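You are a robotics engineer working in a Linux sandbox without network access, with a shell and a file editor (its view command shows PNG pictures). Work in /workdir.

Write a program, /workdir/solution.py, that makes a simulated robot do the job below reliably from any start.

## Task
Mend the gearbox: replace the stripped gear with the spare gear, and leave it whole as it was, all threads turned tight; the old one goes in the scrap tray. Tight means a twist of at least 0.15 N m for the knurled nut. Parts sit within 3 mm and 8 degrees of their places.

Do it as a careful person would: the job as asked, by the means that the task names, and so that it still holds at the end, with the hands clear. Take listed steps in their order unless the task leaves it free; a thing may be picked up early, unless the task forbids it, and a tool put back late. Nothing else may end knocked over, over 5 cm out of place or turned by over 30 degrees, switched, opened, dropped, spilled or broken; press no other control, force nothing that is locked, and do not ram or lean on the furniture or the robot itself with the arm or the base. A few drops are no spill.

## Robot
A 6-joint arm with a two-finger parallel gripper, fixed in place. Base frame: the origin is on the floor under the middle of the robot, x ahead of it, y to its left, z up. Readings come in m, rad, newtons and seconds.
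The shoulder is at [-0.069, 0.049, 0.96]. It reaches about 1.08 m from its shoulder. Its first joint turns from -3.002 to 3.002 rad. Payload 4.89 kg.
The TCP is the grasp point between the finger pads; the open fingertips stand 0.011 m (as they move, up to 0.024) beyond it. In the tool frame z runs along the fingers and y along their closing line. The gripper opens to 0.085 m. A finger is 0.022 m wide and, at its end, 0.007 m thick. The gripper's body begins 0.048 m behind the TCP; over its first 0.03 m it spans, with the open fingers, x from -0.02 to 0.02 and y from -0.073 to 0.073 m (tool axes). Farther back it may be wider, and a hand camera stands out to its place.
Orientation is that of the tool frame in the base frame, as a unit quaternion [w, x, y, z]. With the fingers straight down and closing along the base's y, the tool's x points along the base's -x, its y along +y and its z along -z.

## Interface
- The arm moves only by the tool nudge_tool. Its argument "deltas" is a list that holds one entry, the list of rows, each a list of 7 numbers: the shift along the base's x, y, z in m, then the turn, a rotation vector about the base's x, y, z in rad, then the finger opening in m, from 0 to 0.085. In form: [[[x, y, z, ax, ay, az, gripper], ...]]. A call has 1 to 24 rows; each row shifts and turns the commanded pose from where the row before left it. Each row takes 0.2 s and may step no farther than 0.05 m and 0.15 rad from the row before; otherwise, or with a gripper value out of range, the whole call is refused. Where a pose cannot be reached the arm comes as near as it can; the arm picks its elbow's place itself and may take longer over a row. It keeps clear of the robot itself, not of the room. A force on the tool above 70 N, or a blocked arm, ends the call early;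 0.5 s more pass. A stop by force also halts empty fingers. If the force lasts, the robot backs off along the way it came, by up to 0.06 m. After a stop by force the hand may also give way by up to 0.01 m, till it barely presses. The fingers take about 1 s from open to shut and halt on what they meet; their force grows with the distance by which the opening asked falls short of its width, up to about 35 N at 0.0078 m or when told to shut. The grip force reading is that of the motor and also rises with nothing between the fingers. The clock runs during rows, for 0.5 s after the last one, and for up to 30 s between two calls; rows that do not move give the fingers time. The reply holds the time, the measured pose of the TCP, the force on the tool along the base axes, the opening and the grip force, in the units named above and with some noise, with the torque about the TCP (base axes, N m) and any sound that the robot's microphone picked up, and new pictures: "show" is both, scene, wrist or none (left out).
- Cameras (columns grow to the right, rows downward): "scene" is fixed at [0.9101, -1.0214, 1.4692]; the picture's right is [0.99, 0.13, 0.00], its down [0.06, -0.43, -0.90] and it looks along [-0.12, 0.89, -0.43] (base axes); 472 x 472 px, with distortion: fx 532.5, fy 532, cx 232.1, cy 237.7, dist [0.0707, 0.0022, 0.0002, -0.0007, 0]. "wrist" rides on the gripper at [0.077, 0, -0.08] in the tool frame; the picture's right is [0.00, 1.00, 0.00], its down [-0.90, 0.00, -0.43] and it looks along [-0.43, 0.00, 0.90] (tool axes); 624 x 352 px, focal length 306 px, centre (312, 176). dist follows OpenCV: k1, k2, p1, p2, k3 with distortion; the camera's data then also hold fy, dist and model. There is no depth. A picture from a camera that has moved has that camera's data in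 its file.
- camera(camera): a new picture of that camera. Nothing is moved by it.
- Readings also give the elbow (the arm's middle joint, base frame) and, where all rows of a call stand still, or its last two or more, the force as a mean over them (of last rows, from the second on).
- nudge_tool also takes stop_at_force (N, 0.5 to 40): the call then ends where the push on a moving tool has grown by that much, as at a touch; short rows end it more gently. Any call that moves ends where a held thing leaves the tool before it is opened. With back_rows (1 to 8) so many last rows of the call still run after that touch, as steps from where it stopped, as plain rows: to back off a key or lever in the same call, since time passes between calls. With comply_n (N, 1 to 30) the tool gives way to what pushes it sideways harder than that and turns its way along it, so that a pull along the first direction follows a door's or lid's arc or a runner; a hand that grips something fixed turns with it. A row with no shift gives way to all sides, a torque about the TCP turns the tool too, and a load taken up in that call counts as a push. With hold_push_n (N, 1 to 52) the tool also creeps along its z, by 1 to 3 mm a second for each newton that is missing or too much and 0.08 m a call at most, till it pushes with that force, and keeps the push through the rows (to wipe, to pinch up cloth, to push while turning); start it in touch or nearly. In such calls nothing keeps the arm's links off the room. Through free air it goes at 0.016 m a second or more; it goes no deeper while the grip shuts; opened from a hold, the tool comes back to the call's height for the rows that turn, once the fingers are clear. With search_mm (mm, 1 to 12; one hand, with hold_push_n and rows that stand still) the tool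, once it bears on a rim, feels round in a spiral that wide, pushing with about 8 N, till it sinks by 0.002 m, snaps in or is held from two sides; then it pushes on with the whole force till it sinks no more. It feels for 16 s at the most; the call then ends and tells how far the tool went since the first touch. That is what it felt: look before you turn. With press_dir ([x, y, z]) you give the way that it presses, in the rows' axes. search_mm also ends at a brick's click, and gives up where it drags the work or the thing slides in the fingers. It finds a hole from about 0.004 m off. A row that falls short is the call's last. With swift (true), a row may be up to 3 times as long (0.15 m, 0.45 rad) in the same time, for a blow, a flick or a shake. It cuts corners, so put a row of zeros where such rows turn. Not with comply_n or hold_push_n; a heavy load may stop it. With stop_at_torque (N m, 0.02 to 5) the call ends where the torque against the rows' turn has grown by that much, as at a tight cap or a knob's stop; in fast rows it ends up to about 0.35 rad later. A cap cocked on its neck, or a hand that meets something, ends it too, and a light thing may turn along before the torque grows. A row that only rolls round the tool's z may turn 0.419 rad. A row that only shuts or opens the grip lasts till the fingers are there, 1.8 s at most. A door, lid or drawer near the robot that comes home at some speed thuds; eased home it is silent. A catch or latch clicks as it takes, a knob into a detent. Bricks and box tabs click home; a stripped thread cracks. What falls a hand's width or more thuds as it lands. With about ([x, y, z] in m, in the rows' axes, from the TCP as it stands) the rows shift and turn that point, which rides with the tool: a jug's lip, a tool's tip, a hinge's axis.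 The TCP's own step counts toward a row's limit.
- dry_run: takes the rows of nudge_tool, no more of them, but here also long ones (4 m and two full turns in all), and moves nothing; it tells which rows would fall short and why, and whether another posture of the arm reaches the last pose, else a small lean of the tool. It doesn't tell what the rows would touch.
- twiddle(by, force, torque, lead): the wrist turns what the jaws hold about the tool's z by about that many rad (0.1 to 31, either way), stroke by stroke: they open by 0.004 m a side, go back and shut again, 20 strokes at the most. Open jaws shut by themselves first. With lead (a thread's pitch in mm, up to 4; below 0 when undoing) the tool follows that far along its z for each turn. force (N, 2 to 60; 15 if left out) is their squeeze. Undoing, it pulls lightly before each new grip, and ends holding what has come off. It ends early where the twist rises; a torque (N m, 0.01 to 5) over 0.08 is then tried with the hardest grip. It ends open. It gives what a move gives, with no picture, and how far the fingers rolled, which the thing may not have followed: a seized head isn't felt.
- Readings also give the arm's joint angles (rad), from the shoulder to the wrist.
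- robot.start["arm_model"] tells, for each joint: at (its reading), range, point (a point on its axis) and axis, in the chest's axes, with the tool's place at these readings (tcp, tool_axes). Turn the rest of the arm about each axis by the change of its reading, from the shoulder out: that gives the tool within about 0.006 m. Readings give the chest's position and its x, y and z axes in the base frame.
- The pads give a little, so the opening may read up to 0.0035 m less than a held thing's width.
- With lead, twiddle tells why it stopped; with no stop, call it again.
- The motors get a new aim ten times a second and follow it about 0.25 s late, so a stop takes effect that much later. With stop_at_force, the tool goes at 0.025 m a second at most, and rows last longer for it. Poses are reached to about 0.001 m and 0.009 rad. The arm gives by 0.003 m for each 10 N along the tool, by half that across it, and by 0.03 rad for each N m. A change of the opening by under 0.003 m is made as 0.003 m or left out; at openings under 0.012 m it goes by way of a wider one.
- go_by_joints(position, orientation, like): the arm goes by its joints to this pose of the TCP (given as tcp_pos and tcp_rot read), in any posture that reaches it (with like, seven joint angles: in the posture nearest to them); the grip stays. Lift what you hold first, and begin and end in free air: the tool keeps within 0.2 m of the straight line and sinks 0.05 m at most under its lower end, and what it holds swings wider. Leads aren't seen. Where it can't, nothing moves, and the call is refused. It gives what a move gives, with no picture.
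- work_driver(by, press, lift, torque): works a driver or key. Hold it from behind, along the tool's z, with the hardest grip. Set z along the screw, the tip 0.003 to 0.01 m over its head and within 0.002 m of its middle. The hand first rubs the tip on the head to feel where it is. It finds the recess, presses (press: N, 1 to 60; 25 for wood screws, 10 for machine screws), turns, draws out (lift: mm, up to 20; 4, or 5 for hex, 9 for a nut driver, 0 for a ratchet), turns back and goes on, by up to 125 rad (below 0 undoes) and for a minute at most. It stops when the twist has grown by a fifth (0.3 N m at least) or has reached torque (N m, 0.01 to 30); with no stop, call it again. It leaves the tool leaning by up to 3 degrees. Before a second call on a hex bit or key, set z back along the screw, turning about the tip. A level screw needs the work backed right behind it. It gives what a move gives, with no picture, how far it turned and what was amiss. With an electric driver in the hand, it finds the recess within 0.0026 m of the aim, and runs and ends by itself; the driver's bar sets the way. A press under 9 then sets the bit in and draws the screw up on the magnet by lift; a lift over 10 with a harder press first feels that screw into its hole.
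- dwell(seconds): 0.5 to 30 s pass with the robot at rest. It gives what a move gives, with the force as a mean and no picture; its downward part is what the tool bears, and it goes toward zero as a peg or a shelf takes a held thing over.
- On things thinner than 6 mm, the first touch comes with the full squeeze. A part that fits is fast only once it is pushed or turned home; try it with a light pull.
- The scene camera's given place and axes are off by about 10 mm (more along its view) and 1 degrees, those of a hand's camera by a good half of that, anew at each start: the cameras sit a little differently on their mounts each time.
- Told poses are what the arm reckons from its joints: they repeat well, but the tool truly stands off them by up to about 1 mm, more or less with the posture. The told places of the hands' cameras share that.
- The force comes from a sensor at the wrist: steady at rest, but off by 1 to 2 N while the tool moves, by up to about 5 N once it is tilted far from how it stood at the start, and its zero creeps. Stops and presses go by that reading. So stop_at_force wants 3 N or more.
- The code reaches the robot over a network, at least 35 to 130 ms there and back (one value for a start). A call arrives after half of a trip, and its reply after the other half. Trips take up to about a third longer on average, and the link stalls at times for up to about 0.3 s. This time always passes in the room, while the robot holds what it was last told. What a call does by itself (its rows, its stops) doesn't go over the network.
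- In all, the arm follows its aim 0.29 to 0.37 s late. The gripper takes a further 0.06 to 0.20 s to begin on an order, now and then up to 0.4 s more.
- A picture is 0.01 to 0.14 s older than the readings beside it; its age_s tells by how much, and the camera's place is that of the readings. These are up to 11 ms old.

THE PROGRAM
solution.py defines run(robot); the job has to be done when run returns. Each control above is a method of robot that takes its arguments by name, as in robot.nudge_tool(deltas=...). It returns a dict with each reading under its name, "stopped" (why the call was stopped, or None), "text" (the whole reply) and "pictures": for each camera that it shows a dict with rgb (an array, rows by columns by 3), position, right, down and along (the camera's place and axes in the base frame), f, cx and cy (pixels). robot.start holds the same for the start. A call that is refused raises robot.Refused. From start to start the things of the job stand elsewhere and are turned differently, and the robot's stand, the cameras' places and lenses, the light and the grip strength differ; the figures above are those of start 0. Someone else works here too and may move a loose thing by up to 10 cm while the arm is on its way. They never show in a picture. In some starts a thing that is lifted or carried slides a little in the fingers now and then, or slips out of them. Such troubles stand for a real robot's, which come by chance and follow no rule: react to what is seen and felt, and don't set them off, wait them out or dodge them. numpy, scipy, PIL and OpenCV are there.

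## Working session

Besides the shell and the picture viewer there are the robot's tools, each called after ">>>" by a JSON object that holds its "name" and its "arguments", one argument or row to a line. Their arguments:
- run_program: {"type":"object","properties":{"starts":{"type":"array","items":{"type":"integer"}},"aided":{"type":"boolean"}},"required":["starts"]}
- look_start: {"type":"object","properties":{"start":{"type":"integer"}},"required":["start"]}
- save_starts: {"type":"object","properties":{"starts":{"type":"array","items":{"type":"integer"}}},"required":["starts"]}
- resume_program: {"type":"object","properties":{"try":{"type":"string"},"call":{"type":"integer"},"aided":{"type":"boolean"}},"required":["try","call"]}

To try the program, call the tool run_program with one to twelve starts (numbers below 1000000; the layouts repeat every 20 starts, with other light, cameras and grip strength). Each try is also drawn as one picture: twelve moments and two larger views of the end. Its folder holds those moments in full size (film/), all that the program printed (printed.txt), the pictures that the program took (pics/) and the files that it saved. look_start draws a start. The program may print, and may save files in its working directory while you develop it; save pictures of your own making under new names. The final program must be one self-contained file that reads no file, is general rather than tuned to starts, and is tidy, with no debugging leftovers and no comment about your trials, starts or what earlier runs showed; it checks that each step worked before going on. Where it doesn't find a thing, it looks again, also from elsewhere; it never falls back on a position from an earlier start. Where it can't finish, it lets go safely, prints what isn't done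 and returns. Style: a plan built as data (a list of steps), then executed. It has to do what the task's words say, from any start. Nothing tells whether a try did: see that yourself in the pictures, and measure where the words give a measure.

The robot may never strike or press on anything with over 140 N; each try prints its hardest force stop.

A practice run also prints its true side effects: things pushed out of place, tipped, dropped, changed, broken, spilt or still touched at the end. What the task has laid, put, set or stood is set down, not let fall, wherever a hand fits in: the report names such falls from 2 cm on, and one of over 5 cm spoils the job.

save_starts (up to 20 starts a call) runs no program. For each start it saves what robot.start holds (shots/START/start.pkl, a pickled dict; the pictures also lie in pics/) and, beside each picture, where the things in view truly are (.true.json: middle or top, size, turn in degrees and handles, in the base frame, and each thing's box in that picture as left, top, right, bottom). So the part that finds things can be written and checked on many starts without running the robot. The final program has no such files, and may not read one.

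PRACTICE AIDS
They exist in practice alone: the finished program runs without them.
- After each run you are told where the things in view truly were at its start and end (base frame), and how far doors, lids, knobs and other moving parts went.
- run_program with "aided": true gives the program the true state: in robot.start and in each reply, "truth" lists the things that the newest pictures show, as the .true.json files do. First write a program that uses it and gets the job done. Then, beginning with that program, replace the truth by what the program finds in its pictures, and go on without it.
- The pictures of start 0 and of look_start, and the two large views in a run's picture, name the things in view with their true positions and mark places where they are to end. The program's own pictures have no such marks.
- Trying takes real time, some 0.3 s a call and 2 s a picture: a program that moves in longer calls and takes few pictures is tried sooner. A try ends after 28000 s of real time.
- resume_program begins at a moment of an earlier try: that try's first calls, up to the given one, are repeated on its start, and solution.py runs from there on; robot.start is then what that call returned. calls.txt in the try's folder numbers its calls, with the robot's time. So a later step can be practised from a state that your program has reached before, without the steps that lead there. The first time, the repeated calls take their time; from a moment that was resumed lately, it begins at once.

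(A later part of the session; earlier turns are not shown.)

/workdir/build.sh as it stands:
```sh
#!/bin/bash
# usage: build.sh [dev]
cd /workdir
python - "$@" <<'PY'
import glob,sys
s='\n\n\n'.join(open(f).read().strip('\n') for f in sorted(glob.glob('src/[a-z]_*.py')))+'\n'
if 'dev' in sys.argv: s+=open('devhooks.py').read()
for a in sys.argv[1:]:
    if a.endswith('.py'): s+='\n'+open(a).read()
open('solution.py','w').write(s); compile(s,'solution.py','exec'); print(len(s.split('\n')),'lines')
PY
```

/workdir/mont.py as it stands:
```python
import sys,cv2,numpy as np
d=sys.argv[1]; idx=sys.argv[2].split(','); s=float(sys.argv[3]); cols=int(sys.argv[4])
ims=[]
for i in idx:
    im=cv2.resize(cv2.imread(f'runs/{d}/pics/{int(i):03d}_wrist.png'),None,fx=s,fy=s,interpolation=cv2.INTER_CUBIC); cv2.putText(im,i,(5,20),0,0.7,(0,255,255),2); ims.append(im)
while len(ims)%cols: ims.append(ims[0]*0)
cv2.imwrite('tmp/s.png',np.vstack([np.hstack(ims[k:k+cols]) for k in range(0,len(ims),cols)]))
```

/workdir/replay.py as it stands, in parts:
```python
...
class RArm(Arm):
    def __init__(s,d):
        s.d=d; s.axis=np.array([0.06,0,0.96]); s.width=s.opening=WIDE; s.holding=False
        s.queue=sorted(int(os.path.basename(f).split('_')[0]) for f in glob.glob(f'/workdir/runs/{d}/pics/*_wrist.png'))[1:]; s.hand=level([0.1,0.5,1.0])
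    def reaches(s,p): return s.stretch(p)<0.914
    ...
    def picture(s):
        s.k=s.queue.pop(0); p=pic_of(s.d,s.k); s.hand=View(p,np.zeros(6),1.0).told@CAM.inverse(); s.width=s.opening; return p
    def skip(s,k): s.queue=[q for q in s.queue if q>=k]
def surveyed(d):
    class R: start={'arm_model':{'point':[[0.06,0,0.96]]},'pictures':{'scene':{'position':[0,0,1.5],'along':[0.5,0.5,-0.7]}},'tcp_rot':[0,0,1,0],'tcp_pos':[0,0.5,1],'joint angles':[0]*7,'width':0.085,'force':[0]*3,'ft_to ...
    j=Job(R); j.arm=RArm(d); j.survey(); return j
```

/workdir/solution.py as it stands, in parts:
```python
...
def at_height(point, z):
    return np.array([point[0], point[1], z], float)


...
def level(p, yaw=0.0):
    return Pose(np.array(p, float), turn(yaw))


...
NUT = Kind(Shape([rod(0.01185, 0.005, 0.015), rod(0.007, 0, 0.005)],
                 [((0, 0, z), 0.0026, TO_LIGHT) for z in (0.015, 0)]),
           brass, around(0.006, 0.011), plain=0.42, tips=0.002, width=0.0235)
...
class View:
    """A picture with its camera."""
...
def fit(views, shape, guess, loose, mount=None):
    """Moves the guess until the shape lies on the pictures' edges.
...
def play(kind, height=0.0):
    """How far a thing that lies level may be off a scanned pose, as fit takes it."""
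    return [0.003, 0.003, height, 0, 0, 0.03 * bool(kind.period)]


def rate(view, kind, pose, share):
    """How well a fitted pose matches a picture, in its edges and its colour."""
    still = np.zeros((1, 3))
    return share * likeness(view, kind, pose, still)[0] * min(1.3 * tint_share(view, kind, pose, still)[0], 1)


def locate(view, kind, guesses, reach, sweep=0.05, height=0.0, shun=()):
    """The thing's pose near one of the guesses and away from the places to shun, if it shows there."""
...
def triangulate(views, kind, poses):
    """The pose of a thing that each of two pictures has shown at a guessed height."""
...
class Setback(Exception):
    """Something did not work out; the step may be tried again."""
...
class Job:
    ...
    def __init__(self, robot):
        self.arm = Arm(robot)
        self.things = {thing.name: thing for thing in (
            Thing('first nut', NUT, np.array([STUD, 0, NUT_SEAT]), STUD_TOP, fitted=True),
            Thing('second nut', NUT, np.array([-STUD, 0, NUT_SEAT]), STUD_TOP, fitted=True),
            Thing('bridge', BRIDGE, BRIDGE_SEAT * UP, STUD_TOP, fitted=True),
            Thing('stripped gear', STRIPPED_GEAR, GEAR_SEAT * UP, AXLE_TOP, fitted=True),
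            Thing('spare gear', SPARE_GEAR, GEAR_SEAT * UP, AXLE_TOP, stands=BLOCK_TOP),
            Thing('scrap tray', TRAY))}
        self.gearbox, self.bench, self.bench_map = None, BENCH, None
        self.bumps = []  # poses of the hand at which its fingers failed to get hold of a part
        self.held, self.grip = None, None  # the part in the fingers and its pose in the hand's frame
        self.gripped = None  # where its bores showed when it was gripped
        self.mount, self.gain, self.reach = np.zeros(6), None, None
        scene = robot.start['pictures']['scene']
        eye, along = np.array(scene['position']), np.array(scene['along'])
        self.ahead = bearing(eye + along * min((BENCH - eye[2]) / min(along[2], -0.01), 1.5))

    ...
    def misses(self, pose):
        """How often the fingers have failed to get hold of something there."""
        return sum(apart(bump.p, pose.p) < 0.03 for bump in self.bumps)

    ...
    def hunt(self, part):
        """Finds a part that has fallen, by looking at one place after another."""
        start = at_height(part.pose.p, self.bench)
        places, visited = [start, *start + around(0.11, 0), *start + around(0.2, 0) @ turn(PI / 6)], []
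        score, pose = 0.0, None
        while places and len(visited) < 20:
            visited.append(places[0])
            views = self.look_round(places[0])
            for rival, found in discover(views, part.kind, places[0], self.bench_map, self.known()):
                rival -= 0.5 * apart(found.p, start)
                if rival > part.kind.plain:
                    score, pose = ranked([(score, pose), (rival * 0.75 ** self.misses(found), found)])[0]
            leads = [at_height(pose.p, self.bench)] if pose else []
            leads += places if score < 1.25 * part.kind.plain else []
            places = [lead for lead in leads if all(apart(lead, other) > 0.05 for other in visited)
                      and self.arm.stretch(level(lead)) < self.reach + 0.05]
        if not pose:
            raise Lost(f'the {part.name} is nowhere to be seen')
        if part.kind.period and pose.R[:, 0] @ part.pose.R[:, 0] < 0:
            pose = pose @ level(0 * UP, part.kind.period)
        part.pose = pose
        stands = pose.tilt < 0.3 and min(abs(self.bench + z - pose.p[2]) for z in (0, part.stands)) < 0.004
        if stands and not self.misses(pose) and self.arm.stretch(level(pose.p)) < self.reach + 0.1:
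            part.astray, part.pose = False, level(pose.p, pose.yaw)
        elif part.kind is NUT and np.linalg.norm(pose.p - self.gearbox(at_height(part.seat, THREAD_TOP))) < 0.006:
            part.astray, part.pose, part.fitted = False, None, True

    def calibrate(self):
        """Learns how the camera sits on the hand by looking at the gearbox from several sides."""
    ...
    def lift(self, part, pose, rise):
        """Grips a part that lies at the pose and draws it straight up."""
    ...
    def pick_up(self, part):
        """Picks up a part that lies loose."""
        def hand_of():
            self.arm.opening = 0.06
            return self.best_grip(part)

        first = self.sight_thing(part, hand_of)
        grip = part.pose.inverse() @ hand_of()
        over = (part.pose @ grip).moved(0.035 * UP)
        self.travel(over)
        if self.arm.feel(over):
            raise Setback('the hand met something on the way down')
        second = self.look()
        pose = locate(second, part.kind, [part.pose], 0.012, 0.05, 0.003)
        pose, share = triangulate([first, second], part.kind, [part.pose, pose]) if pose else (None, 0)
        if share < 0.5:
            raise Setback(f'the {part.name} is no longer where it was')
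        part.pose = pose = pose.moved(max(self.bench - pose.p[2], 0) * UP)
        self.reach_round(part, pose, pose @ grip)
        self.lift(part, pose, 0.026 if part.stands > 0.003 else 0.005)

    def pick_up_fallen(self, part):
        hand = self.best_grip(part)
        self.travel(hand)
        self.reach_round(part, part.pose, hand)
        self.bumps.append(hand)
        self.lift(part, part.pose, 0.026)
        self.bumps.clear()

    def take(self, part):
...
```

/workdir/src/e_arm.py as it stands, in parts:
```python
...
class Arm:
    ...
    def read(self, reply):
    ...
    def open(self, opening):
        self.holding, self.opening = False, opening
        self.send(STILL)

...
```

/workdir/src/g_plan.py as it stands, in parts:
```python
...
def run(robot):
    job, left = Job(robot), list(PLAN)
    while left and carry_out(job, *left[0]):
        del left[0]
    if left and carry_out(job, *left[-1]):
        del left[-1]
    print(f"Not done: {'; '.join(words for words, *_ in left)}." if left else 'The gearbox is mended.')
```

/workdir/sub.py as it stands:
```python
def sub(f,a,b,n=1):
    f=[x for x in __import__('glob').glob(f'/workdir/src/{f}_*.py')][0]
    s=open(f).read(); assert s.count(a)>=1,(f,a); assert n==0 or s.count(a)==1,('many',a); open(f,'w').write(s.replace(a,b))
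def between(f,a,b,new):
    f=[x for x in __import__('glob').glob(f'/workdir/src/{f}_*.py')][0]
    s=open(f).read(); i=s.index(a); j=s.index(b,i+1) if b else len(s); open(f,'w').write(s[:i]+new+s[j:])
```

```bash
cd /workdir; python - <<'E'
b=open('tmp/b32.txt').read().strip().split('\n'); a=open('tmp/a32.txt').read().strip().split('\n')
for x,y in zip(b,a): print(x.split('[')[0],'=>',' '.join(y.split('[')[0].split()[-4:]))
E
```

```text
18_start81 1 first nut dist 13 tilt 90 TRUE 0.88@87 err 1  => TRUE 0.88@87 err 1
18_start81 4 first nut dist 89 tilt 90 TRUE 0.86@90 err 1  => TRUE 0.86@90 err 1
18_start81 9 first nut dist 174 tilt 90 false 0.07@90 err 193  => false 0.08@104 err 112
22_start90 13 first nut dist 65 tilt 0 false 0.28@144 err 9  => false 0.28@144 err 9
22_start90 19 first nut dist 122 tilt 0 false 0.18@44 err 28  => false 0.18@44 err 28
022_start90 20 first nut 335 none => first nut 335 none
18_start90 3 first nut dist 71 tilt 0 false 0.05@85 err 91  => false 0.05@85 err 91
18_start90 5 first nut dist 101 tilt 90 TRUE 0.82@91 err 2  => TRUE 0.82@91 err 2
018_start90 11 first nut 155 none => first nut 155 none
22_start87 0 first nut dist 34 tilt 0 TRUE 0.77@21 err 3  => TRUE 0.77@21 err 3
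22_start87 3 first nut dist 3 tilt 0 TRUE 0.76@9 err 2  => TRUE 0.76@9 err 2
22_start87 4 first nut dist 2 tilt 0 TRUE 0.69@20 err 2  => TRUE 0.71@30 err 3
21_start96 3 second nut dist 5 tilt 44 TRUE 0.72@44 err 3  => TRUE 0.72@44 err 3
21_start96 4 second nut dist 1 tilt 0 TRUE 1.41@6 err 1  => TRUE 1.41@6 err 1
21_start96 11 first nut dist 46 tilt 180 TRUE 1.51@179 err 1  => TRUE 1.51@179 err 1
22_start84 2 first nut dist 2 tilt 0 TRUE 1.37@12 err 2  => TRUE 1.37@12 err 2
22_start84 3 second nut dist 4 tilt 180 TRUE 1.43@179 err 2  => TRUE 1.43@179 err 2
22_start84 5 second nut dist 5 tilt 0 TRUE 1.35@10 err 2  => TRUE 1.35@10 err 2
21_start90 2 second nut dist 256 tilt 0 false 0.23@55 err 260  => false 0.23@55 err 260
21_start90 5 second nut dist 184 tilt 0 false 0.13@47 err 239  => false 0.13@47 err 239
21_start90 6 second nut dist 125 tilt 0 false 0.05@87 err 168  => false 0.05@87 err 168
21_start84 1 first nut dist 22 tilt 180 TRUE 1.38@180 err 2  => TRUE 1.42@172 err 2
21_start84 10 first nut dist 174 tilt 90 false 0.05@79 err 223  => false 0.05@79 err 223
21_start84 11 first nut dist 174 tilt 90 false 0.11@88 err 103  => false 0.11@88 err 103
18_start84 1 second nut dist 64 tilt 180 TRUE 1.34@178 err 2  => TRUE 1.34@178 err 2
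18_start84 2 second nut dist 4 tilt 90 TRUE 0.66@90 err 1  => TRUE 0.66@90 err 1
018_start84 12 second nut 176 none => false 0.09@82 err 126
21_start87 0 first nut dist 139 tilt 0 false 0.35@59 err 130  => false 0.35@59 err 130
21_start87 1 first nut dist 151 tilt 0 false 0.14@47 err 208  => false 0.15@47 err 208
21_start87 2 first nut dist 63 tilt 0 TRUE 0.96@2 err 2  => TRUE 0.96@2 err 2
22_start99 0 second nut dist 37 tilt 180 TRUE 1.05@171 err 1  => TRUE 1.10@171 err 0
22_start99 1 second nut dist 2 tilt 90 TRUE 0.54@87 err 2  => TRUE 0.54@87 err 2
22_start99 2 second nut dist 2 tilt 0 TRUE 1.26@18 err 2  => TRUE 1.26@18 err 2
23_start107 3 second nut dist 5 tilt 90 TRUE 0.58@87 err 1  => TRUE 0.58@87 err 1
22_start93 4 second nut dist 5 tilt 146 TRUE 1.07@145 err 1  => TRUE 1.07@145 err 1
23_start106 1 first nut dist 6 tilt 0 TRUE 1.41@2 err 2  => TRUE 1.41@2 err 2
```

```bash
cd /workdir; for s in 037_start135 038_start139; do ls runs/$s/pics | grep wrist.png | sort -n | sed 's/_wrist.png//' | tr '\n' ','; echo; done; python - <<'E'
import glob,os,subprocess
for d,lo,out in (('037_start135',-13,'s1'),('038_start139',-19,'s2')):
    ks=sorted(int(os.path.basename(f).split('_')[0]) for f in glob.glob(f'runs/{d}/pics/*_wrist.png'))[lo:][:8]
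    subprocess.run(['python','mont.py',d,','.join(map(str,ks)),'0.52','4']); os.replace('tmp/s.png',f'tmp/{out}.png')
import cv2,numpy as np
cv2.imwrite('tmp/s.png',np.vstack([cv2.imread('tmp/s1.png'),cv2.imread('tmp/s2.png')]))
E
```

```text
000,003,007,010,014,018,022,026,030,033,035,038,049,096,109,113,158,171,174,178,190,194,202,212,226,232,236,246,249,265,269,274,278,286,289,299,309,314,318,323,327,383,387,393,401,406,410,415,419,477,483,
000,003,007,011,015,018,022,026,030,034,035,038,050,100,112,116,164,176,179,183,196,199,208,217,222,227,233,239,242,258,262,267,277,282,285,300,304,309,317,322,325,329,334,338,344,347,405,409,415,419,424,427,482,488,
```

View /workdir/tmp/s.png

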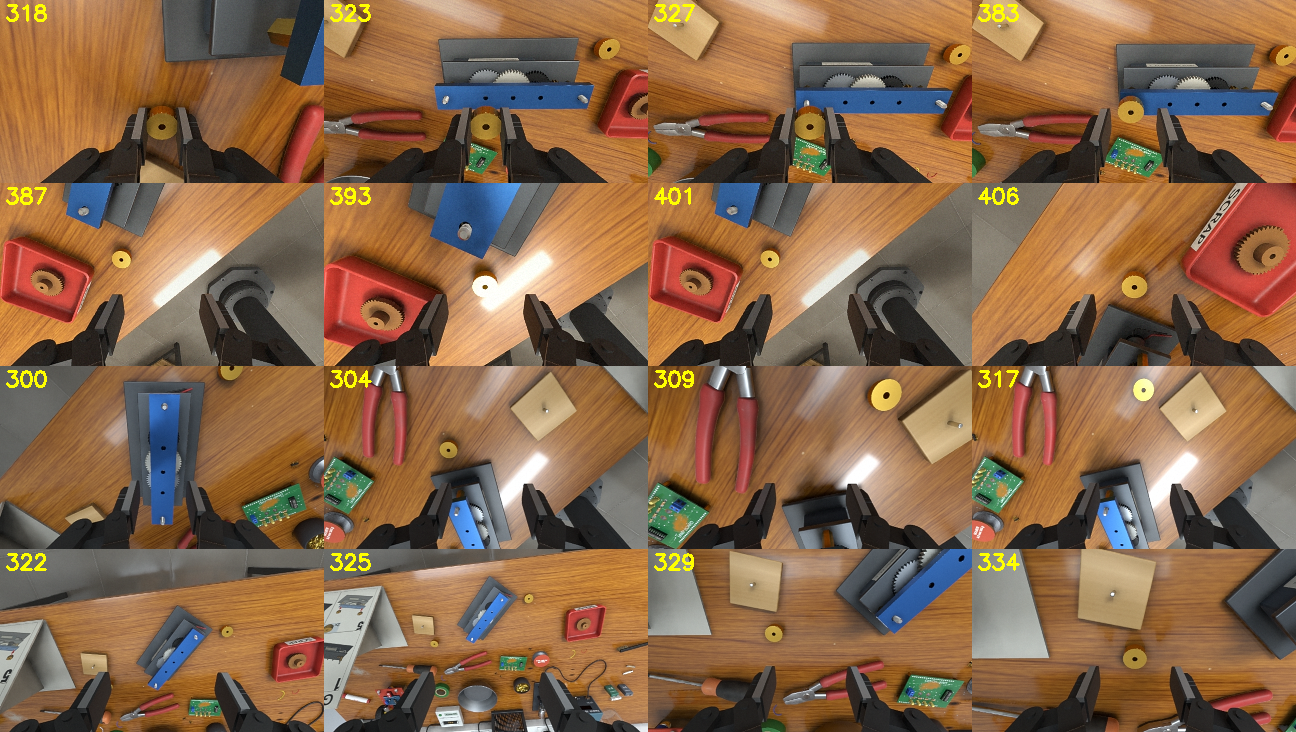

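```bash
cd /workdir; cat > tmp/e5.py <<'E'
import sys; sys.path.insert(0,'/workdir')
from sub import *
sub('f','''        if share < 0.5:
            raise Setback(f'the {part.name} is no longer where it was')
''','''        if share < 0.5:
            self.bumps.append(self.arm.hand)
            raise Setback(f'the {part.name} no longer shows where it was')
''')
sub('f','''        self.lift(part, part.pose, 0.026)
        self.bumps.clear()
''','''        self.lift(part, part.pose, 0.026)
''')
sub('f','''            raise
        part.fitted = False
''','''            raise
        part.fitted, self.bumps = False, []
''')
sub('f','''# poses of the hand at which its fingers failed to get hold of a part''','''# poses of the hand from which it has failed to get hold of a part''')
sub('f','''How often the fingers have failed''','''How often the hand has failed''')
E
python tmp/e5.py
cat > t48.py <<'E'
from replay import *
j=surveyed('037_start135'); j.arm.opening=0.06
j.arm.skip(387); a=View(j.arm.picture(),j.mount,j.gain); b=View(j.arm.picture(),j.mount,j.gain)
g=level(at_height(j.arm.hand.p,j.bench)); p=locate(a,NUT,[g],0.02,0.1,0.003); q=locate(b,NUT,[p],0.012,0.05,0.003)
print(p.p*1000,q and q.p*1000, q and rate(b,NUT,*fit([b],NUT.shape,q,play(NUT,0.003)))); r,s=triangulate([a,b],NUT,[p,q]); print(r.p*1000,s)
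E
timeout 200 python t48.py; ./build.sh; awk 'length>120' solution.py; rm -rf old/src_039; cp -r src old/src_039; cp solution.py old/solution_039.py; md5sum solution.py
```

```text
[603.87 597.41 748.72] [604.34 597.24 749.36] 0.4473043276298583
[604.07 597.28 749.03] 0.8909090909090909
1492 lines
291e69cf00b412fefbcfdf2321d86def  solution.py
```

>>> {"name": "run_program", "arguments": {
  "starts": [145,146,147,148,150,152,153,155,160,171,191,156]
}}

```text
start 145: the program ran to its end; ended at 676 s after 424 calls; force stops 0; side effects: none; picture: runs/039_start145/film.png
truly, at the start (base frame, m): gearbox middle [0.658, 0.554, 0.789], turned -67.0 degrees; black gear middle [0.647, 0.579, 0.798], turned -67.0 degrees; metal gear middle [0.668, 0.529, 0.798], turned -67.0 degrees; spare gear middle [0.841, 0.5, 0.771], turned -26.0 degrees; gearbox bridge middle [0.658, 0.554, 0.815], turned -67.0 degrees; knurled nut middle [0.632, 0.615, 0.826], turned -67.0 degrees; knurled nut middle [0.683, 0.493, 0.826], turned -67.0 degrees; stripped gear middle [0.658, 0.554, 0.799], turned -67.0 degrees; scrap top [0.583, 0.78, 0.754], turned -47.0 degrees
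truly, at the end (base frame, m): gearbox middle [0.657, 0.555, 0.789], turned -68.0 degrees; black gear middle [0.647, 0.58, 0.798], turned -68.0 degrees; metal gear middle [0.667, 0.53, 0.798], turned -68.0 degrees; spare gear middle [0.657, 0.554, 0.799], turned 55.0 degrees; gearbox bridge middle [0.657, 0.555, 0.815], turned -67.0 degrees; knurled nut middle [0.632, 0.616, 0.826], turned 177.0 degrees; knurled nut middle [0.682, 0.494, 0.826], turned 110.0 degrees; stripped gear middle [0.577, 0.772, 0.765], turned -126.0 degrees; scrap top [0.583, 0.78, 0.754], turned -47.0 degrees; spares block middle [0.841, 0.501, 0.761], turned -26.0 degrees
truly, parts that move: brass wool slides from 0 (shut) to 12 (open) mm: -0 at the start, -0 to -0 on the way, -0 at the end
The gearbox is mended.

start 146: the program ran to its end; ended at 673 s after 404 calls; force stops 0; side effects: none; picture: runs/039_start146/film.png
truly, at the start (base frame, m): gearbox middle [0.685, 0.327, 0.789], turned -90.0 degrees; black gear middle [0.685, 0.354, 0.798], turned -90.0 degrees; metal gear middle [0.684, 0.3, 0.798], turned -90.0 degrees; spare gear middle [0.865, 0.284, 0.771], turned -54.0 degrees; gearbox bridge middle [0.685, 0.327, 0.815], turned -90.0 degrees; knurled nut middle [0.685, 0.393, 0.826], turned -90.0 degrees; knurled nut middle [0.684, 0.261, 0.826], turned -90.0 degrees; stripped gear middle [0.685, 0.327, 0.799], turned -90.0 degrees
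truly, at the end (base frame, m): gearbox middle [0.682, 0.326, 0.789], turned -91.0 degrees; black gear middle [0.683, 0.353, 0.798], turned -91.0 degrees; metal gear middle [0.682, 0.299, 0.798], turned -91.0 degrees; spare gear middle [0.682, 0.326, 0.799], turned 75.0 degrees; gearbox bridge middle [0.683, 0.327, 0.815], turned -91.0 degrees; knurled nut middle [0.683, 0.392, 0.826], turned 72.0 degrees; knurled nut middle [0.681, 0.26, 0.826], turned 88.0 degrees; stripped gear middle [0.473, 0.566, 0.765], turned -130.0 degrees; spares block middle [0.865, 0.284, 0.761], turned -54.0 degrees; pliers middle [0.878, 0.406, 0.758], turned -28.0 degrees; lamp circuit board middle [0.774, 0.534, 0.761], turned -54.0 degrees; solder reel middle [0.7, 0.594, 0.761], turned -45.0 degrees
truly, parts that move: brass wool slides from 0 (shut) to 12 (open) mm: -0 at the start, -0 to -0 on the way, -0 at the end; extractor rotor turns from 0 (shut) to 360 (open) degrees: 0 at the start, 0 to 0 on the way, 0 at the end; rover switch turns from -10 (shut) to 10 (open) degrees: -10 at the start, -10 to -10 on the way, -10 at the end; caster ball turns from 0 (shut) to 360 (open) degrees: 0 at the start, 0 to 0 on the way, 0 at the end; right drive wheel turns from 0 (shut) to 360 (open) degrees: 0 at the start, 0 to 0 on the way, 0 at the end; fume extractor switch turns from -10 (shut) to 10 (open) degrees: -10 at the start, -10 to -10 on the way, -10 at the end
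The gearbox is mended.

start 147: the program ran to its end; ended at 683 s after 442 calls; force stops 0; side effects: none; picture: runs/039_start147/film.png
truly, at the start (base frame, m): gearbox middle [0.667, 0.338, 0.789], turned -57.0 degrees; black gear middle [0.653, 0.36, 0.798], turned -57.0 degrees; metal gear middle [0.682, 0.315, 0.798], turned -57.0 degrees; spare gear middle [0.857, 0.248, 0.771], turned -34.0 degrees; gearbox bridge middle [0.667, 0.338, 0.815], turned -57.0 degrees; knurled nut middle [0.632, 0.393, 0.826], turned -57.0 degrees; knurled nut middle [0.703, 0.282, 0.826], turned -57.0 degrees; stripped gear middle [0.667, 0.338, 0.799], turned -57.0 degrees; scrap top [0.557, 0.59, 0.754], turned -73.0 degrees
truly, at the end (base frame, m): gearbox middle [0.668, 0.337, 0.789], turned -57.0 degrees; black gear middle [0.653, 0.36, 0.798], turned -57.0 degrees; metal gear middle [0.682, 0.315, 0.798], turned -57.0 degrees; spare gear middle [0.668, 0.338, 0.799], turned -108.0 degrees; gearbox bridge middle [0.668, 0.338, 0.815], turned -57.0 degrees; knurled nut middle [0.632, 0.393, 0.826], turned -76.0 degrees; knurled nut middle [0.703, 0.282, 0.826], turned 157.0 degrees; stripped gear middle [0.559, 0.588, 0.765], turned 47.0 degrees; scrap top [0.557, 0.59, 0.754], turned -73.0 degrees; lamp circuit board middle [0.81, 0.499, 0.761], turned -54.0 degrees; spares block middle [0.857, 0.247, 0.761], turned -34.0 degrees; solder reel middle [0.735, 0.559, 0.761], turned -45.0 degrees; pliers middle [0.913, 0.371, 0.758], turned -28.0 degrees; scrap tray middle [0.557, 0.59, 0.762], turned -73.0 degrees
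truly, parts that move: brass wool slides from 0 (shut) to 12 (open) mm: -0 at the start, -0 to -0 on the way, -0 at the end
Trying to put the bridge back: the bridge has slid in the fingers.
The gearbox is mended.

start 148: the program ran to its end; ended at 861 s after 525 calls; force stops 0; side effects: none; picture: runs/039_start148/film.png
truly, at the start (base frame, m): gearbox middle [0.699, 0.351, 0.789], turned -30.0 degrees; black gear middle [0.676, 0.364, 0.798], turned -30.0 degrees; metal gear middle [0.723, 0.338, 0.798], turned -30.0 degrees; spare gear middle [0.898, 0.27, 0.771], turned -6.0 degrees; gearbox bridge middle [0.699, 0.351, 0.815], turned -30.0 degrees; knurled nut middle [0.642, 0.384, 0.826], turned -30.0 degrees; knurled nut middle [0.756, 0.318, 0.826], turned -30.0 degrees; stripped gear middle [0.699, 0.351, 0.799], turned -30.0 degrees; scrap top [0.528, 0.56, 0.754], turned -47.0 degrees; scrap tray middle [0.528, 0.56, 0.762], turned -47.0 degrees
truly, at the end (base frame, m): gearbox middle [0.7, 0.352, 0.789], turned -29.0 degrees; black gear middle [0.676, 0.366, 0.798], turned -29.0 degrees; metal gear middle [0.723, 0.339, 0.798], turned -29.0 degrees; spare gear middle [0.7, 0.353, 0.799], turned -52.0 degrees; gearbox bridge middle [0.701, 0.352, 0.815], turned -29.0 degrees; knurled nut middle [0.642, 0.385, 0.826], turned -151.0 degrees; knurled nut middle [0.757, 0.32, 0.826], turned -160.0 degrees; stripped gear middle [0.53, 0.561, 0.765], turned 37.0 degrees; scrap top [0.528, 0.56, 0.754], turned -47.0 degrees; spares block middle [0.898, 0.27, 0.761], turned -6.0 degrees; lamp circuit board middle [0.845, 0.534, 0.761], turned -54.0 degrees; solder reel middle [0.771, 0.594, 0.761], turned -45.0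 degrees; pliers middle [0.948, 0.406, 0.758], turned -28.0 degrees; scrap tray middle [0.528, 0.56, 0.762], turned -47.0 degrees
truly, parts that move: brass wool slides from 0 (shut) to 12 (open) mm: -0 at the start, -0 to -0 on the way, -0 at the end; rover switch turns from -10 (shut) to 10 (open) degrees: -10 at the start, -10 to -10 on the way, -10 at the end
Trying to screw the second nut tight: it slipped out of the fingers.
The gearbox is mended.

start 150: the program ran to its end; ended at 733 s after 454 calls; force stops 0; side effects: none; picture: runs/039_start150/film.png
truly, at the start (base frame, m): gearbox middle [0.632, 0.521, 0.789], turned -70.0 degrees; black gear middle [0.623, 0.547, 0.798], turned -70.0 degrees; metal gear middle [0.642, 0.496, 0.798], turned -70.0 degrees; spare gear middle [0.81, 0.434, 0.771], turned -47.0 degrees; gearbox bridge middle [0.632, 0.521, 0.815], turned -70.0 degrees; knurled nut middle [0.61, 0.583, 0.826], turned -70.0 degrees; knurled nut middle [0.655, 0.459, 0.826], turned -70.0 degrees; stripped gear middle [0.632, 0.521, 0.799], turned -70.0 degrees; scrap top [0.507, 0.692, 0.754], turned -77.0 degrees
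truly, at the end (base frame, m): gearbox middle [0.631, 0.521, 0.789], turned -70.0 degrees; black gear middle [0.622, 0.546, 0.798], turned -70.0 degrees; metal gear middle [0.64, 0.495, 0.798], turned -70.0 degrees; spare gear middle [0.631, 0.52, 0.799], turned 33.0 degrees; gearbox bridge middle [0.631, 0.521, 0.815], turned -70.0 degrees; knurled nut middle [0.609, 0.583, 0.826], turned 96.0 degrees; knurled nut middle [0.653, 0.459, 0.826], turned 114.0 degrees; stripped gear middle [0.508, 0.689, 0.765], turned -126.0 degrees; scrap top [0.507, 0.692, 0.754], turned -77.0 degrees; scrap tray middle [0.507, 0.692, 0.762], turned -77.0 degrees; spares block middle [0.81, 0.434, 0.761], turned -47.0 degrees; pliers middle [0.842, 0.583, 0.758], turned -28.0 degrees; lamp circuit board middle [0.739, 0.711, 0.761], turned -54.0 degrees
truly, parts that move: brass wool slides from 0 (shut) to 12 (open) mm: -0 at the start, -0 to -0 on the way, -0 at the end; rover switch turns from -10 (shut) to 10 (open) degrees: -10 at the start, -10 to -10 on the way, -10 at the end
The gearbox is mended.

start 152: the program ran to its end; ended at 630 s after 399 calls; force stops 0; side effects: none; picture: runs/039_start152/film.png
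truly, at the start (base frame, m): gearbox middle [0.692, 0.409, 0.789], turned -62.0 degrees; black gear middle [0.679, 0.433, 0.798], turned -62.0 degrees; metal gear middle [0.705, 0.385, 0.798], turned -62.0 degrees; spare gear middle [0.879, 0.284, 0.771], turned -29.0 degrees; gearbox bridge middle [0.692, 0.409, 0.815], turned -62.0 degrees; knurled nut middle [0.661, 0.467, 0.826], turned -62.0 degrees; knurled nut middle [0.723, 0.351, 0.826], turned -62.0 degrees; stripped gear middle [0.692, 0.409, 0.799], turned -62.0 degrees; scrap top [0.595, 0.624, 0.754], turned -59.0 degrees
truly, at the end (base frame, m): gearbox middle [0.689, 0.408, 0.789], turned -62.0 degrees; black gear middle [0.677, 0.432, 0.798], turned -62.0 degrees; metal gear middle [0.702, 0.384, 0.798], turned -62.0 degrees; spare gear middle [0.689, 0.408, 0.799], turned 116.0 degrees; gearbox bridge middle [0.689, 0.408, 0.815], turned -62.0 degrees; knurled nut middle [0.658, 0.466, 0.826], turned -42.0 degrees; knurled nut middle [0.721, 0.35, 0.826], turned 148.0 degrees; stripped gear middle [0.596, 0.623, 0.765], turned -134.0 degrees; scrap top [0.595, 0.624, 0.754], turned -59.0 degrees; lamp circuit board middle [0.81, 0.569, 0.761], turned -54.0 degrees; scrap tray middle [0.595, 0.624, 0.762], turned -59.0 degrees; solder reel middle [0.735, 0.629, 0.761], turned -45.0 degrees; pliers middle [0.913, 0.442, 0.758], turned -28.0 degrees; spares block middle [0.879, 0.284, 0.761], turned -29.0 degrees
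truly, parts that move: brass wool slides from 0 (shut) to 12 (open) mm: -0 at the start, -0 to -0 on the way, -0 at the end; rover switch turns from -10 (shut) to 10 (open) degrees: -10 at the start, -10 to -10 on the way, -10 at the end
The gearbox is mended.

start 153: the program ran to its end; ended at 648 s after 404 calls; force stops 0; side effects: none; picture: runs/039_start153/film.png
truly, at the start (base frame, m): gearbox middle [0.623, 0.37, 0.789], turned -36.0 degrees; black gear middle [0.601, 0.386, 0.798], turned -36.0 degrees; metal gear middle [0.644, 0.354, 0.798], turned -36.0 degrees; spare gear middle [0.77, 0.299, 0.771], turned -76.0 degrees; gearbox bridge middle [0.623, 0.37, 0.815], turned -36.0 degrees; knurled nut middle [0.569, 0.409, 0.826], turned -36.0 degrees; knurled nut middle [0.676, 0.331, 0.826], turned -36.0 degrees; stripped gear middle [0.623, 0.37, 0.799], turned -36.0 degrees; scrap top [0.496, 0.574, 0.754], turned -37.0 degrees
truly, at the end (base frame, m): gearbox middle [0.62, 0.368, 0.789], turned -36.0 degrees; black gear middle [0.598, 0.383, 0.798], turned -36.0 degrees; metal gear middle [0.641, 0.352, 0.798], turned -36.0 degrees; spare gear middle [0.62, 0.368, 0.799], turned -135.0 degrees; gearbox bridge middle [0.62, 0.368, 0.815], turned -36.0 degrees; knurled nut middle [0.566, 0.406, 0.826], turned -150.0 degrees; knurled nut middle [0.673, 0.329, 0.826], turned -171.0 degrees; stripped gear middle [0.497, 0.573, 0.765], turned 49.0 degrees; scrap top [0.496, 0.574, 0.754], turned -37.0 degrees; spares block middle [0.77, 0.299, 0.761], turned -76.0 degrees; pliers middle [0.842, 0.442, 0.758], turned -28.0 degrees; lamp circuit board middle [0.739, 0.569, 0.761], turned -54.0 degrees; solder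 reel middle [0.665, 0.629, 0.761], turned -45.0 degrees; scrap tray middle [0.496, 0.574, 0.762], turned -37.0 degrees
truly, parts that move: brass wool slides from 0 (shut) to 12 (open) mm: -0 at the start, -0 to -0 on the way, -0 at the end
The gearbox is mended.

start 155: the program ran to its end; ended at 669 s after 417 calls; force stops 0; side effects: none; picture: runs/039_start155/film.png
truly, at the start (base frame, m): gearbox middle [0.726, 0.577, 0.789], turned -26.0 degrees; metal gear middle [0.75, 0.565, 0.798], turned -26.0 degrees; spare gear middle [0.882, 0.423, 0.771], turned -68.0 degrees; gearbox bridge middle [0.726, 0.577, 0.815], turned -26.0 degrees; knurled nut middle [0.667, 0.606, 0.826], turned -26.0 degrees; knurled nut middle [0.785, 0.548, 0.826], turned -26.0 degrees; stripped gear middle [0.726, 0.577, 0.799], turned -26.0 degrees; scrap top [0.568, 0.705, 0.754], turned -29.0 degrees
truly, at the end (base frame, m): gearbox middle [0.727, 0.578, 0.789], turned -27.0 degrees; black gear middle [0.703, 0.59, 0.798], turned -27.0 degrees; metal gear middle [0.751, 0.566, 0.798], turned -27.0 degrees; spare gear middle [0.727, 0.578, 0.799], turned -133.0 degrees; gearbox bridge middle [0.727, 0.578, 0.815], turned -26.0 degrees; knurled nut middle [0.668, 0.608, 0.826], turned 16.0 degrees; knurled nut middle [0.786, 0.548, 0.826], turned 18.0 degrees; stripped gear middle [0.571, 0.706, 0.765], turned 51.0 degrees; scrap top [0.568, 0.705, 0.754], turned -29.0 degrees; scrap tray middle [0.568, 0.705, 0.762], turned -29.0 degrees
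truly, parts that move: brass wool slides from 0 (shut) to 12 (open) mm: -0 at the start, -0 to -0 on the way, -0 at the end; rover switch turns from -10 (shut) to 10 (open) degrees: -10 at the start, -10 to -10 on the way, -10 at the end
The gearbox is mended.

start 160: the program ran to its end; ended at 799 s after 478 calls; force stops 0; side effects: none; picture: runs/039_start160/film.png
truly, at the start (base frame, m): gearbox middle [0.732, 0.442, 0.789], turned -66.0 degrees; black gear middle [0.721, 0.467, 0.798], turned -66.0 degrees; metal gear middle [0.743, 0.417, 0.798], turned -66.0 degrees; spare gear middle [0.918, 0.318, 0.771], turned -64.0 degrees; gearbox bridge middle [0.732, 0.442, 0.815], turned -66.0 degrees; knurled nut middle [0.705, 0.502, 0.826], turned -66.0 degrees; knurled nut middle [0.759, 0.382, 0.826], turned -66.0 degrees; stripped gear middle [0.732, 0.442, 0.799], turned -66.0 degrees; scrap top [0.642, 0.642, 0.754], turned -24.0 degrees
truly, at the end (base frame, m): gearbox middle [0.733, 0.443, 0.789], turned -65.0 degrees; black gear middle [0.722, 0.467, 0.798], turned -65.0 degrees; metal gear middle [0.744, 0.418, 0.798], turned -65.0 degrees; spare gear middle [0.733, 0.443, 0.799], turned 33.0 degrees; gearbox bridge middle [0.733, 0.443, 0.815], turned -65.0 degrees; knurled nut middle [0.705, 0.503, 0.826], turned 121.0 degrees; knurled nut middle [0.761, 0.383, 0.826], turned -42.0 degrees; stripped gear middle [0.642, 0.64, 0.765], turned -135.0 degrees; scrap top [0.642, 0.642, 0.754], turned -24.0 degrees; scrap tray middle [0.642, 0.642, 0.762], turned -24.0 degrees; solder reel middle [0.806, 0.629, 0.761], turned -45.0 degrees
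truly, parts that move: brass wool slides from 0 (shut) to 12 (open) mm: -0 at the start, -0 to -0 on the way, -0 at the end
Trying to unscrew the first nut: it slipped out of the fingers.
Trying to screw the second nut tight: the second nut has slid in the fingers.
The gearbox is mended.

start 171: the program ran to its end; ended at 673 s after 426 calls; force stops 0; side effects: none; picture: runs/039_start171/film.png
truly, at the start (base frame, m): gearbox middle [0.756, 0.496, 0.789], turned -45.0 degrees; black gear middle [0.737, 0.515, 0.798], turned -45.0 degrees; metal gear middle [0.775, 0.476, 0.798], turned -45.0 degrees; gearbox bridge middle [0.756, 0.496, 0.815], turned -45.0 degrees; knurled nut middle [0.71, 0.543, 0.826], turned -45.0 degrees; knurled nut middle [0.803, 0.449, 0.826], turned -45.0 degrees; stripped gear middle [0.756, 0.496, 0.799], turned -45.0 degrees; scrap top [0.604, 0.679, 0.754], turned -44.0 degrees
truly, at the end (base frame, m): gearbox middle [0.756, 0.496, 0.789], turned -46.0 degrees; black gear middle [0.737, 0.515, 0.798], turned -46.0 degrees; metal gear middle [0.775, 0.476, 0.798], turned -46.0 degrees; spare gear middle [0.756, 0.496, 0.799], turned -97.0 degrees; gearbox bridge middle [0.756, 0.496, 0.815], turned -46.0 degrees; knurled nut middle [0.71, 0.543, 0.826], turned 175.0 degrees; knurled nut middle [0.802, 0.448, 0.826], turned 171.0 degrees; stripped gear middle [0.606, 0.681, 0.765], turned 48.0 degrees; scrap top [0.604, 0.679, 0.754], turned -44.0 degrees; scrap tray middle [0.604, 0.679, 0.762], turned -44.0 degrees
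truly, parts that move: brass wool slides from 0 (shut) to 12 (open) mm: -0 at the start, -0 to -0 on the way, -0 at the end
The gearbox is mended.

start 191: the program ran to its end; ended at 668 s after 418 calls; force stops 0; side effects: none; picture: runs/039_start191/film.png
truly, at the start (base frame, m): gearbox middle [0.756, 0.496, 0.789], turned -45.0 degrees; black gear middle [0.737, 0.515, 0.798], turned -45.0 degrees; metal gear middle [0.775, 0.476, 0.798], turned -45.0 degrees; spare gear middle [0.955, 0.412, 0.771], turned -28.0 degrees; gearbox bridge middle [0.756, 0.496, 0.815], turned -45.0 degrees; knurled nut middle [0.71, 0.543, 0.826], turned -45.0 degrees; knurled nut middle [0.803, 0.449, 0.826], turned -45.0 degrees; stripped gear middle [0.756, 0.496, 0.799], turned -45.0 degrees; scrap top [0.604, 0.679, 0.754], turned -44.0 degrees
truly, at the end (base frame, m): gearbox middle [0.756, 0.496, 0.789], turned -46.0 degrees; black gear middle [0.737, 0.516, 0.798], turned -46.0 degrees; metal gear middle [0.775, 0.477, 0.798], turned -46.0 degrees; spare gear middle [0.756, 0.496, 0.799], turned -96.0 degrees; gearbox bridge middle [0.756, 0.497, 0.815], turned -45.0 degrees; knurled nut middle [0.709, 0.543, 0.826], turned -18.0 degrees; knurled nut middle [0.802, 0.449, 0.826], turned -20.0 degrees; stripped gear middle [0.605, 0.68, 0.765], turned 48.0 degrees; scrap top [0.604, 0.679, 0.754], turned -44.0 degrees; scrap tray middle [0.604, 0.679, 0.762], turned -44.0 degrees
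truly, parts that move: brass wool slides from 0 (shut) to 12 (open) mm: -0 at the start, -0 to -0 on the way, -0 at the end; rover switch turns from -10 (shut) to 10 (open) degrees: -10 at the start, -10 to -10 on the way, -10 at the end
The gearbox is mended.

start 156: the program ran to its end; ended at 758 s after 471 calls; force stops 0; side effects: none; picture: runs/039_start156/film.png
truly, at the start (base frame, m): gearbox middle [0.663, 0.581, 0.789], turned -98.0 degrees; black gear middle [0.667, 0.608, 0.798], turned -98.0 degrees; metal gear middle [0.659, 0.555, 0.798], turned -98.0 degrees; spare gear middle [0.881, 0.426, 0.771], turned -77.0 degrees; gearbox bridge middle [0.663, 0.581, 0.815], turned -98.0 degrees; knurled nut middle [0.673, 0.647, 0.826], turned -98.0 degrees; knurled nut middle [0.654, 0.516, 0.826], turned -98.0 degrees; stripped gear middle [0.663, 0.581, 0.799], turned -98.0 degrees; scrap top [0.529, 0.736, 0.754], turned -27.0 degrees
truly, at the end (base frame, m): gearbox middle [0.663, 0.582, 0.789], turned -98.0 degrees; black gear middle [0.667, 0.608, 0.798], turned -98.0 degrees; metal gear middle [0.659, 0.555, 0.798], turned -98.0 degrees; spare gear middle [0.663, 0.582, 0.799], turned 15.0 degrees; gearbox bridge middle [0.663, 0.582, 0.815], turned -98.0 degrees; knurled nut middle [0.672, 0.647, 0.826], turned -172.0 degrees; knurled nut middle [0.654, 0.516, 0.826], turned 109.0 degrees; stripped gear middle [0.529, 0.736, 0.765], turned -125.0 degrees; scrap top [0.529, 0.736, 0.754], turned -27.0 degrees; scrap tray middle [0.529, 0.736, 0.762], turned -27.0 degrees
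truly, parts that move: brass wool slides from 0 (shut) to 12 (open) mm: -0 at the start, -0 to -0 on the way, -0 at the end
Trying to put the bridge back: the bridge has slid in the fingers.
Trying to put the bridge back: it slipped out of the fingers.
Trying to screw the second nut tight: the second nut no longer shows where it was.
The gearbox is mended.
```

```bash
cd /workdir && md5sum solution.py && wc -l solution.py && ls runs | tail -15 && cat runs/039_start156/printed.txt | head -60
```

```text
291e69cf00b412fefbcfdf2321d86def  solution.py
1491 solution.py
038_start149
038_start151
038_start154
039_start145
039_start146
039_start147
039_start148
039_start150
039_start152
039_start153
039_start155
039_start156
039_start160
039_start171
039_start191
Trying to put the bridge back: the bridge has slid in the fingers.
Trying to put the bridge back: it slipped out of the fingers.
Trying to screw the second nut tight: the second nut no longer shows where it was.
The gearbox is mended.
```

View /workdir/runs/039_start156/film.png

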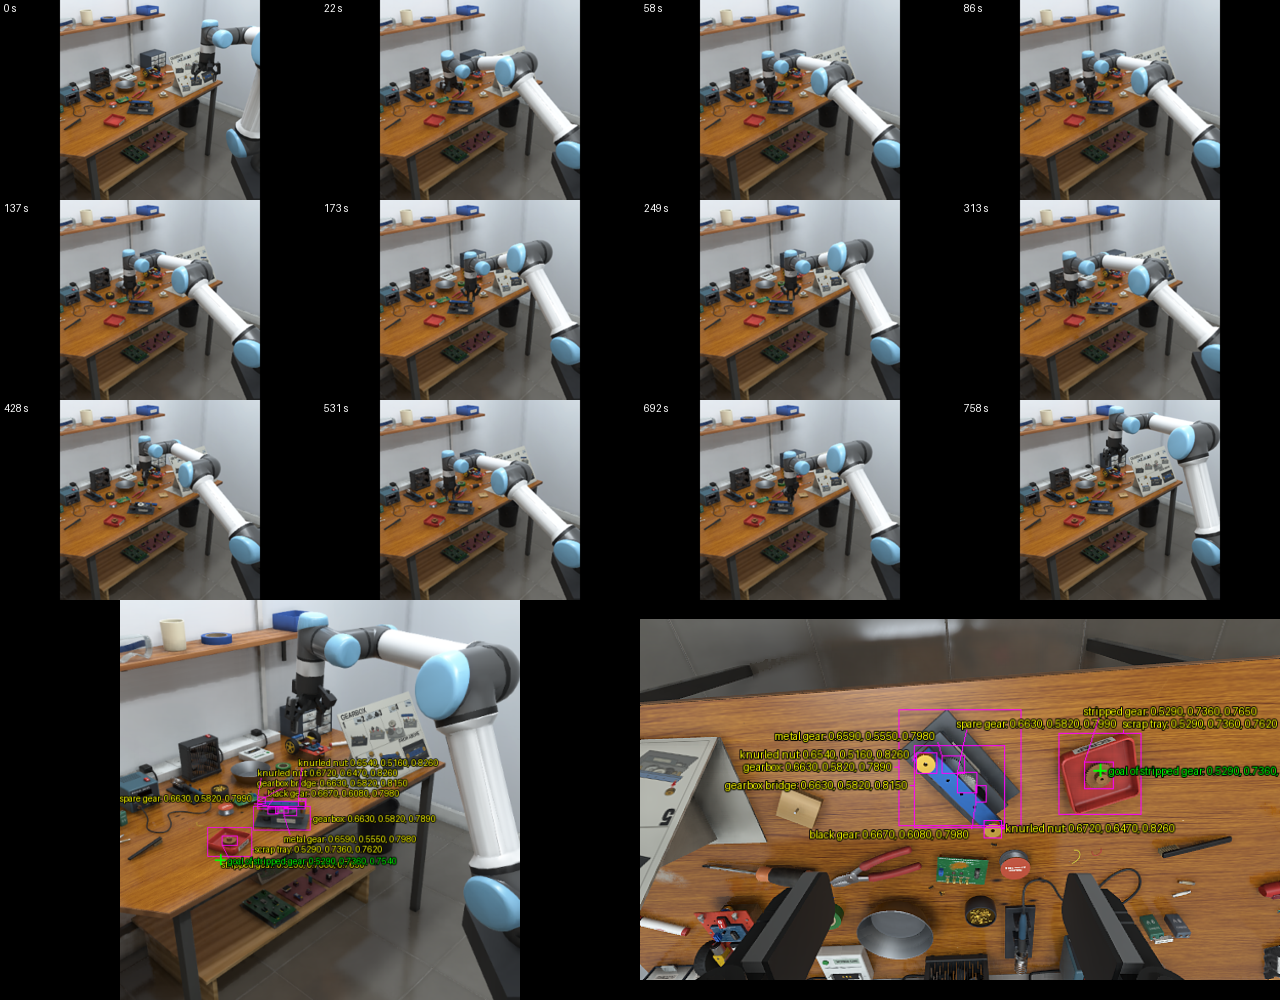

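```bash
cd /workdir && ls runs/039_start156 && ls runs/039_start156/pics | grep png | wc -l && ls runs/039_start156/pics | grep png | tail -30 && tail -130 runs/039_start156/calls.txt | cut -c1-150 && cat mont.py
```

```text
calls.txt
film
film.png
pics
printed.txt
solution.py
64
267_wrist.png
280_wrist.png
285_wrist.png
289_wrist.png
301_wrist.png
304_wrist.png
307_wrist.png
312_wrist.png
317_wrist.png
321_wrist.png
326_wrist.png
329_wrist.png
340_wrist.png
344_wrist.png
349_wrist.png
355_wrist.png
363_wrist.png
366_wrist.png
415_wrist.png
419_wrist.png
424_wrist.png
432_wrist.png
437_wrist.png
441_wrist.png
446_wrist.png
455_wrist.png
461_wrist.png
464_wrist.png
515_wrist.png
521_wrist.png
342 553.5 s nudge_tool
343 557.8 s nudge_tool
344 559.2 s nudge_tool
345 562.8 s nudge_tool
346 564.4 s nudge_tool
347 568.0 s nudge_tool
348 569.3 s nudge_tool
349 572.9 s nudge_tool
350 574.3 s nudge_tool
351 578.0 s nudge_tool
352 579.2 s nudge_tool
353 582.8 s nudge_tool
354 584.3 s nudge_tool
355 587.5 s nudge_tool
356 588.9 s nudge_tool
357 591.1 s nudge_tool
358 592.7 s nudge_tool
359 593.7 s nudge_tool
360 594.7 s nudge_tool
361 595.6 s nudge_tool
362 596.6 s nudge_tool
363 598.0 s nudge_tool
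364 598.1 s dry_run
365 598.1 s dry_run
366 599.5 s nudge_tool
367 599.7 s dry_run
368 602.9 s nudge_tool
369 603.8 s nudge_tool
370 604.3 s dry_run
371 604.4 s dry_run
372 607.4 s nudge_tool
373 608.3 s nudge_tool
374 608.6 s dry_run
375 608.7 s dry_run
376 609.9 s nudge_tool
377 613.3 s nudge_tool
378 614.3 s nudge_tool
379 615.8 s nudge_tool
380 615.9 s dry_run
381 615.9 s dry_run
382 617.5 s nudge_tool
383 617.7 s dry_run
384 617.7 s dry_run
385 619.3 s nudge_tool
386 620.3 s nudge_tool
387 620.5 s dry_run
388 620.6 s dry_run
389 623.5 s nudge_tool
390 624.5 s nudge_tool
391 625.0 s dry_run
392 625.0 s dry_run
393 629.0 s nudge_tool
394 630.0 s nudge_tool
395 630.3 s dry_run
396 630.4 s dry_run
397 634.5 s nudge_tool
398 637.9 s nudge_tool
399 638.9 s nudge_tool
400 640.2 s nudge_tool
401 642.2 s nudge_tool
402 643.2 s nudge_tool
403 644.2 s nudge_tool
404 645.2 s nudge_tool
405 646.1 s nudge_tool
406 647.1 s nudge_tool
407 648.7 s nudge_tool
408 649.7 s nudge_tool
409 651.1 s nudge_tool
410 651.1 s dry_run
411 651.2 s dry_run
412 654.8 s nudge_tool
413 655.8 s nudge_tool
414 656.2 s dry_run
415 657.4 s nudge_tool
416 658.3 s nudge_tool
417 660.0 s nudge_tool
418 661.2 s nudge_tool
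419 663.2 s nudge_tool
420 664.6 s nudge_tool
421 667.2 s nudge_tool
422 668.6 s nudge_tool
423 672.2 s nudge_tool
424 673.5 s nudge_tool
425 677.1 s nudge_tool
426 678.7 s nudge_tool
427 682.3 s nudge_tool
428 683.5 s nudge_tool
429 687.1 s nudge_tool
430 688.6 s nudge_tool
431 692.2 s nudge_tool
432 693.6 s nudge_tool
433 697.2 s nudge_tool
434 698.8 s nudge_tool
435 702.4 s nudge_tool
436 703.8 s nudge_tool
437 707.3 s nudge_tool
438 708.7 s nudge_tool
439 712.3 s nudge_tool
440 713.7 s nudge_tool
441 717.3 s nudge_tool
442 718.6 s nudge_tool
443 722.2 s nudge_tool
444 723.8 s nudge_tool
445 727.4 s nudge_tool
446 728.8 s nudge_tool
447 731.9 s nudge_tool
448 733.3 s nudge_tool
449 735.6 s nudge_tool
450 737.0 s nudge_tool
451 738.1 s nudge_tool
452 739.1 s nudge_tool
453 740.0 s nudge_tool
454 741.2 s nudge_tool
455 742.2 s nudge_tool
456 743.3 s nudge_tool
457 744.3 s nudge_tool
458 745.2 s nudge_tool
459 746.6 s nudge_tool
460 746.7 s dry_run
461 746.8 s dry_run
462 748.2 s nudge_tool
463 748.2 s dry_run
464 750.8 s nudge_tool
465 751.8 s nudge_tool
466 753.5 s nudge_tool
467 753.5 s dry_run
468 754.5 s nudge_tool
469 754.6 s dry_run
470 756.8 s nudge_tool
471 757.8 s nudge_tool
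import sys,cv2,numpy as np
d=sys.argv[1]; idx=sys.argv[2].split(','); s=float(sys.argv[3]); cols=int(sys.argv[4])
ims=[]
for i in idx:
    im=cv2.resize(cv2.imread(f'runs/{d}/pics/{int(i):03d}_wrist.png'),None,fx=s,fy=s,interpolation=cv2.INTER_CUBIC); cv2.putText(im,i,(5,20),0,0.7,(0,255,255),2); ims.append(im)
while len(ims)%cols: ims.append(ims[0]*0)
cv2.imwrite('tmp/s.png',np.vstack([np.hstack(ims[k:k+cols]) for k in range(0,len(ims),cols)]))
```

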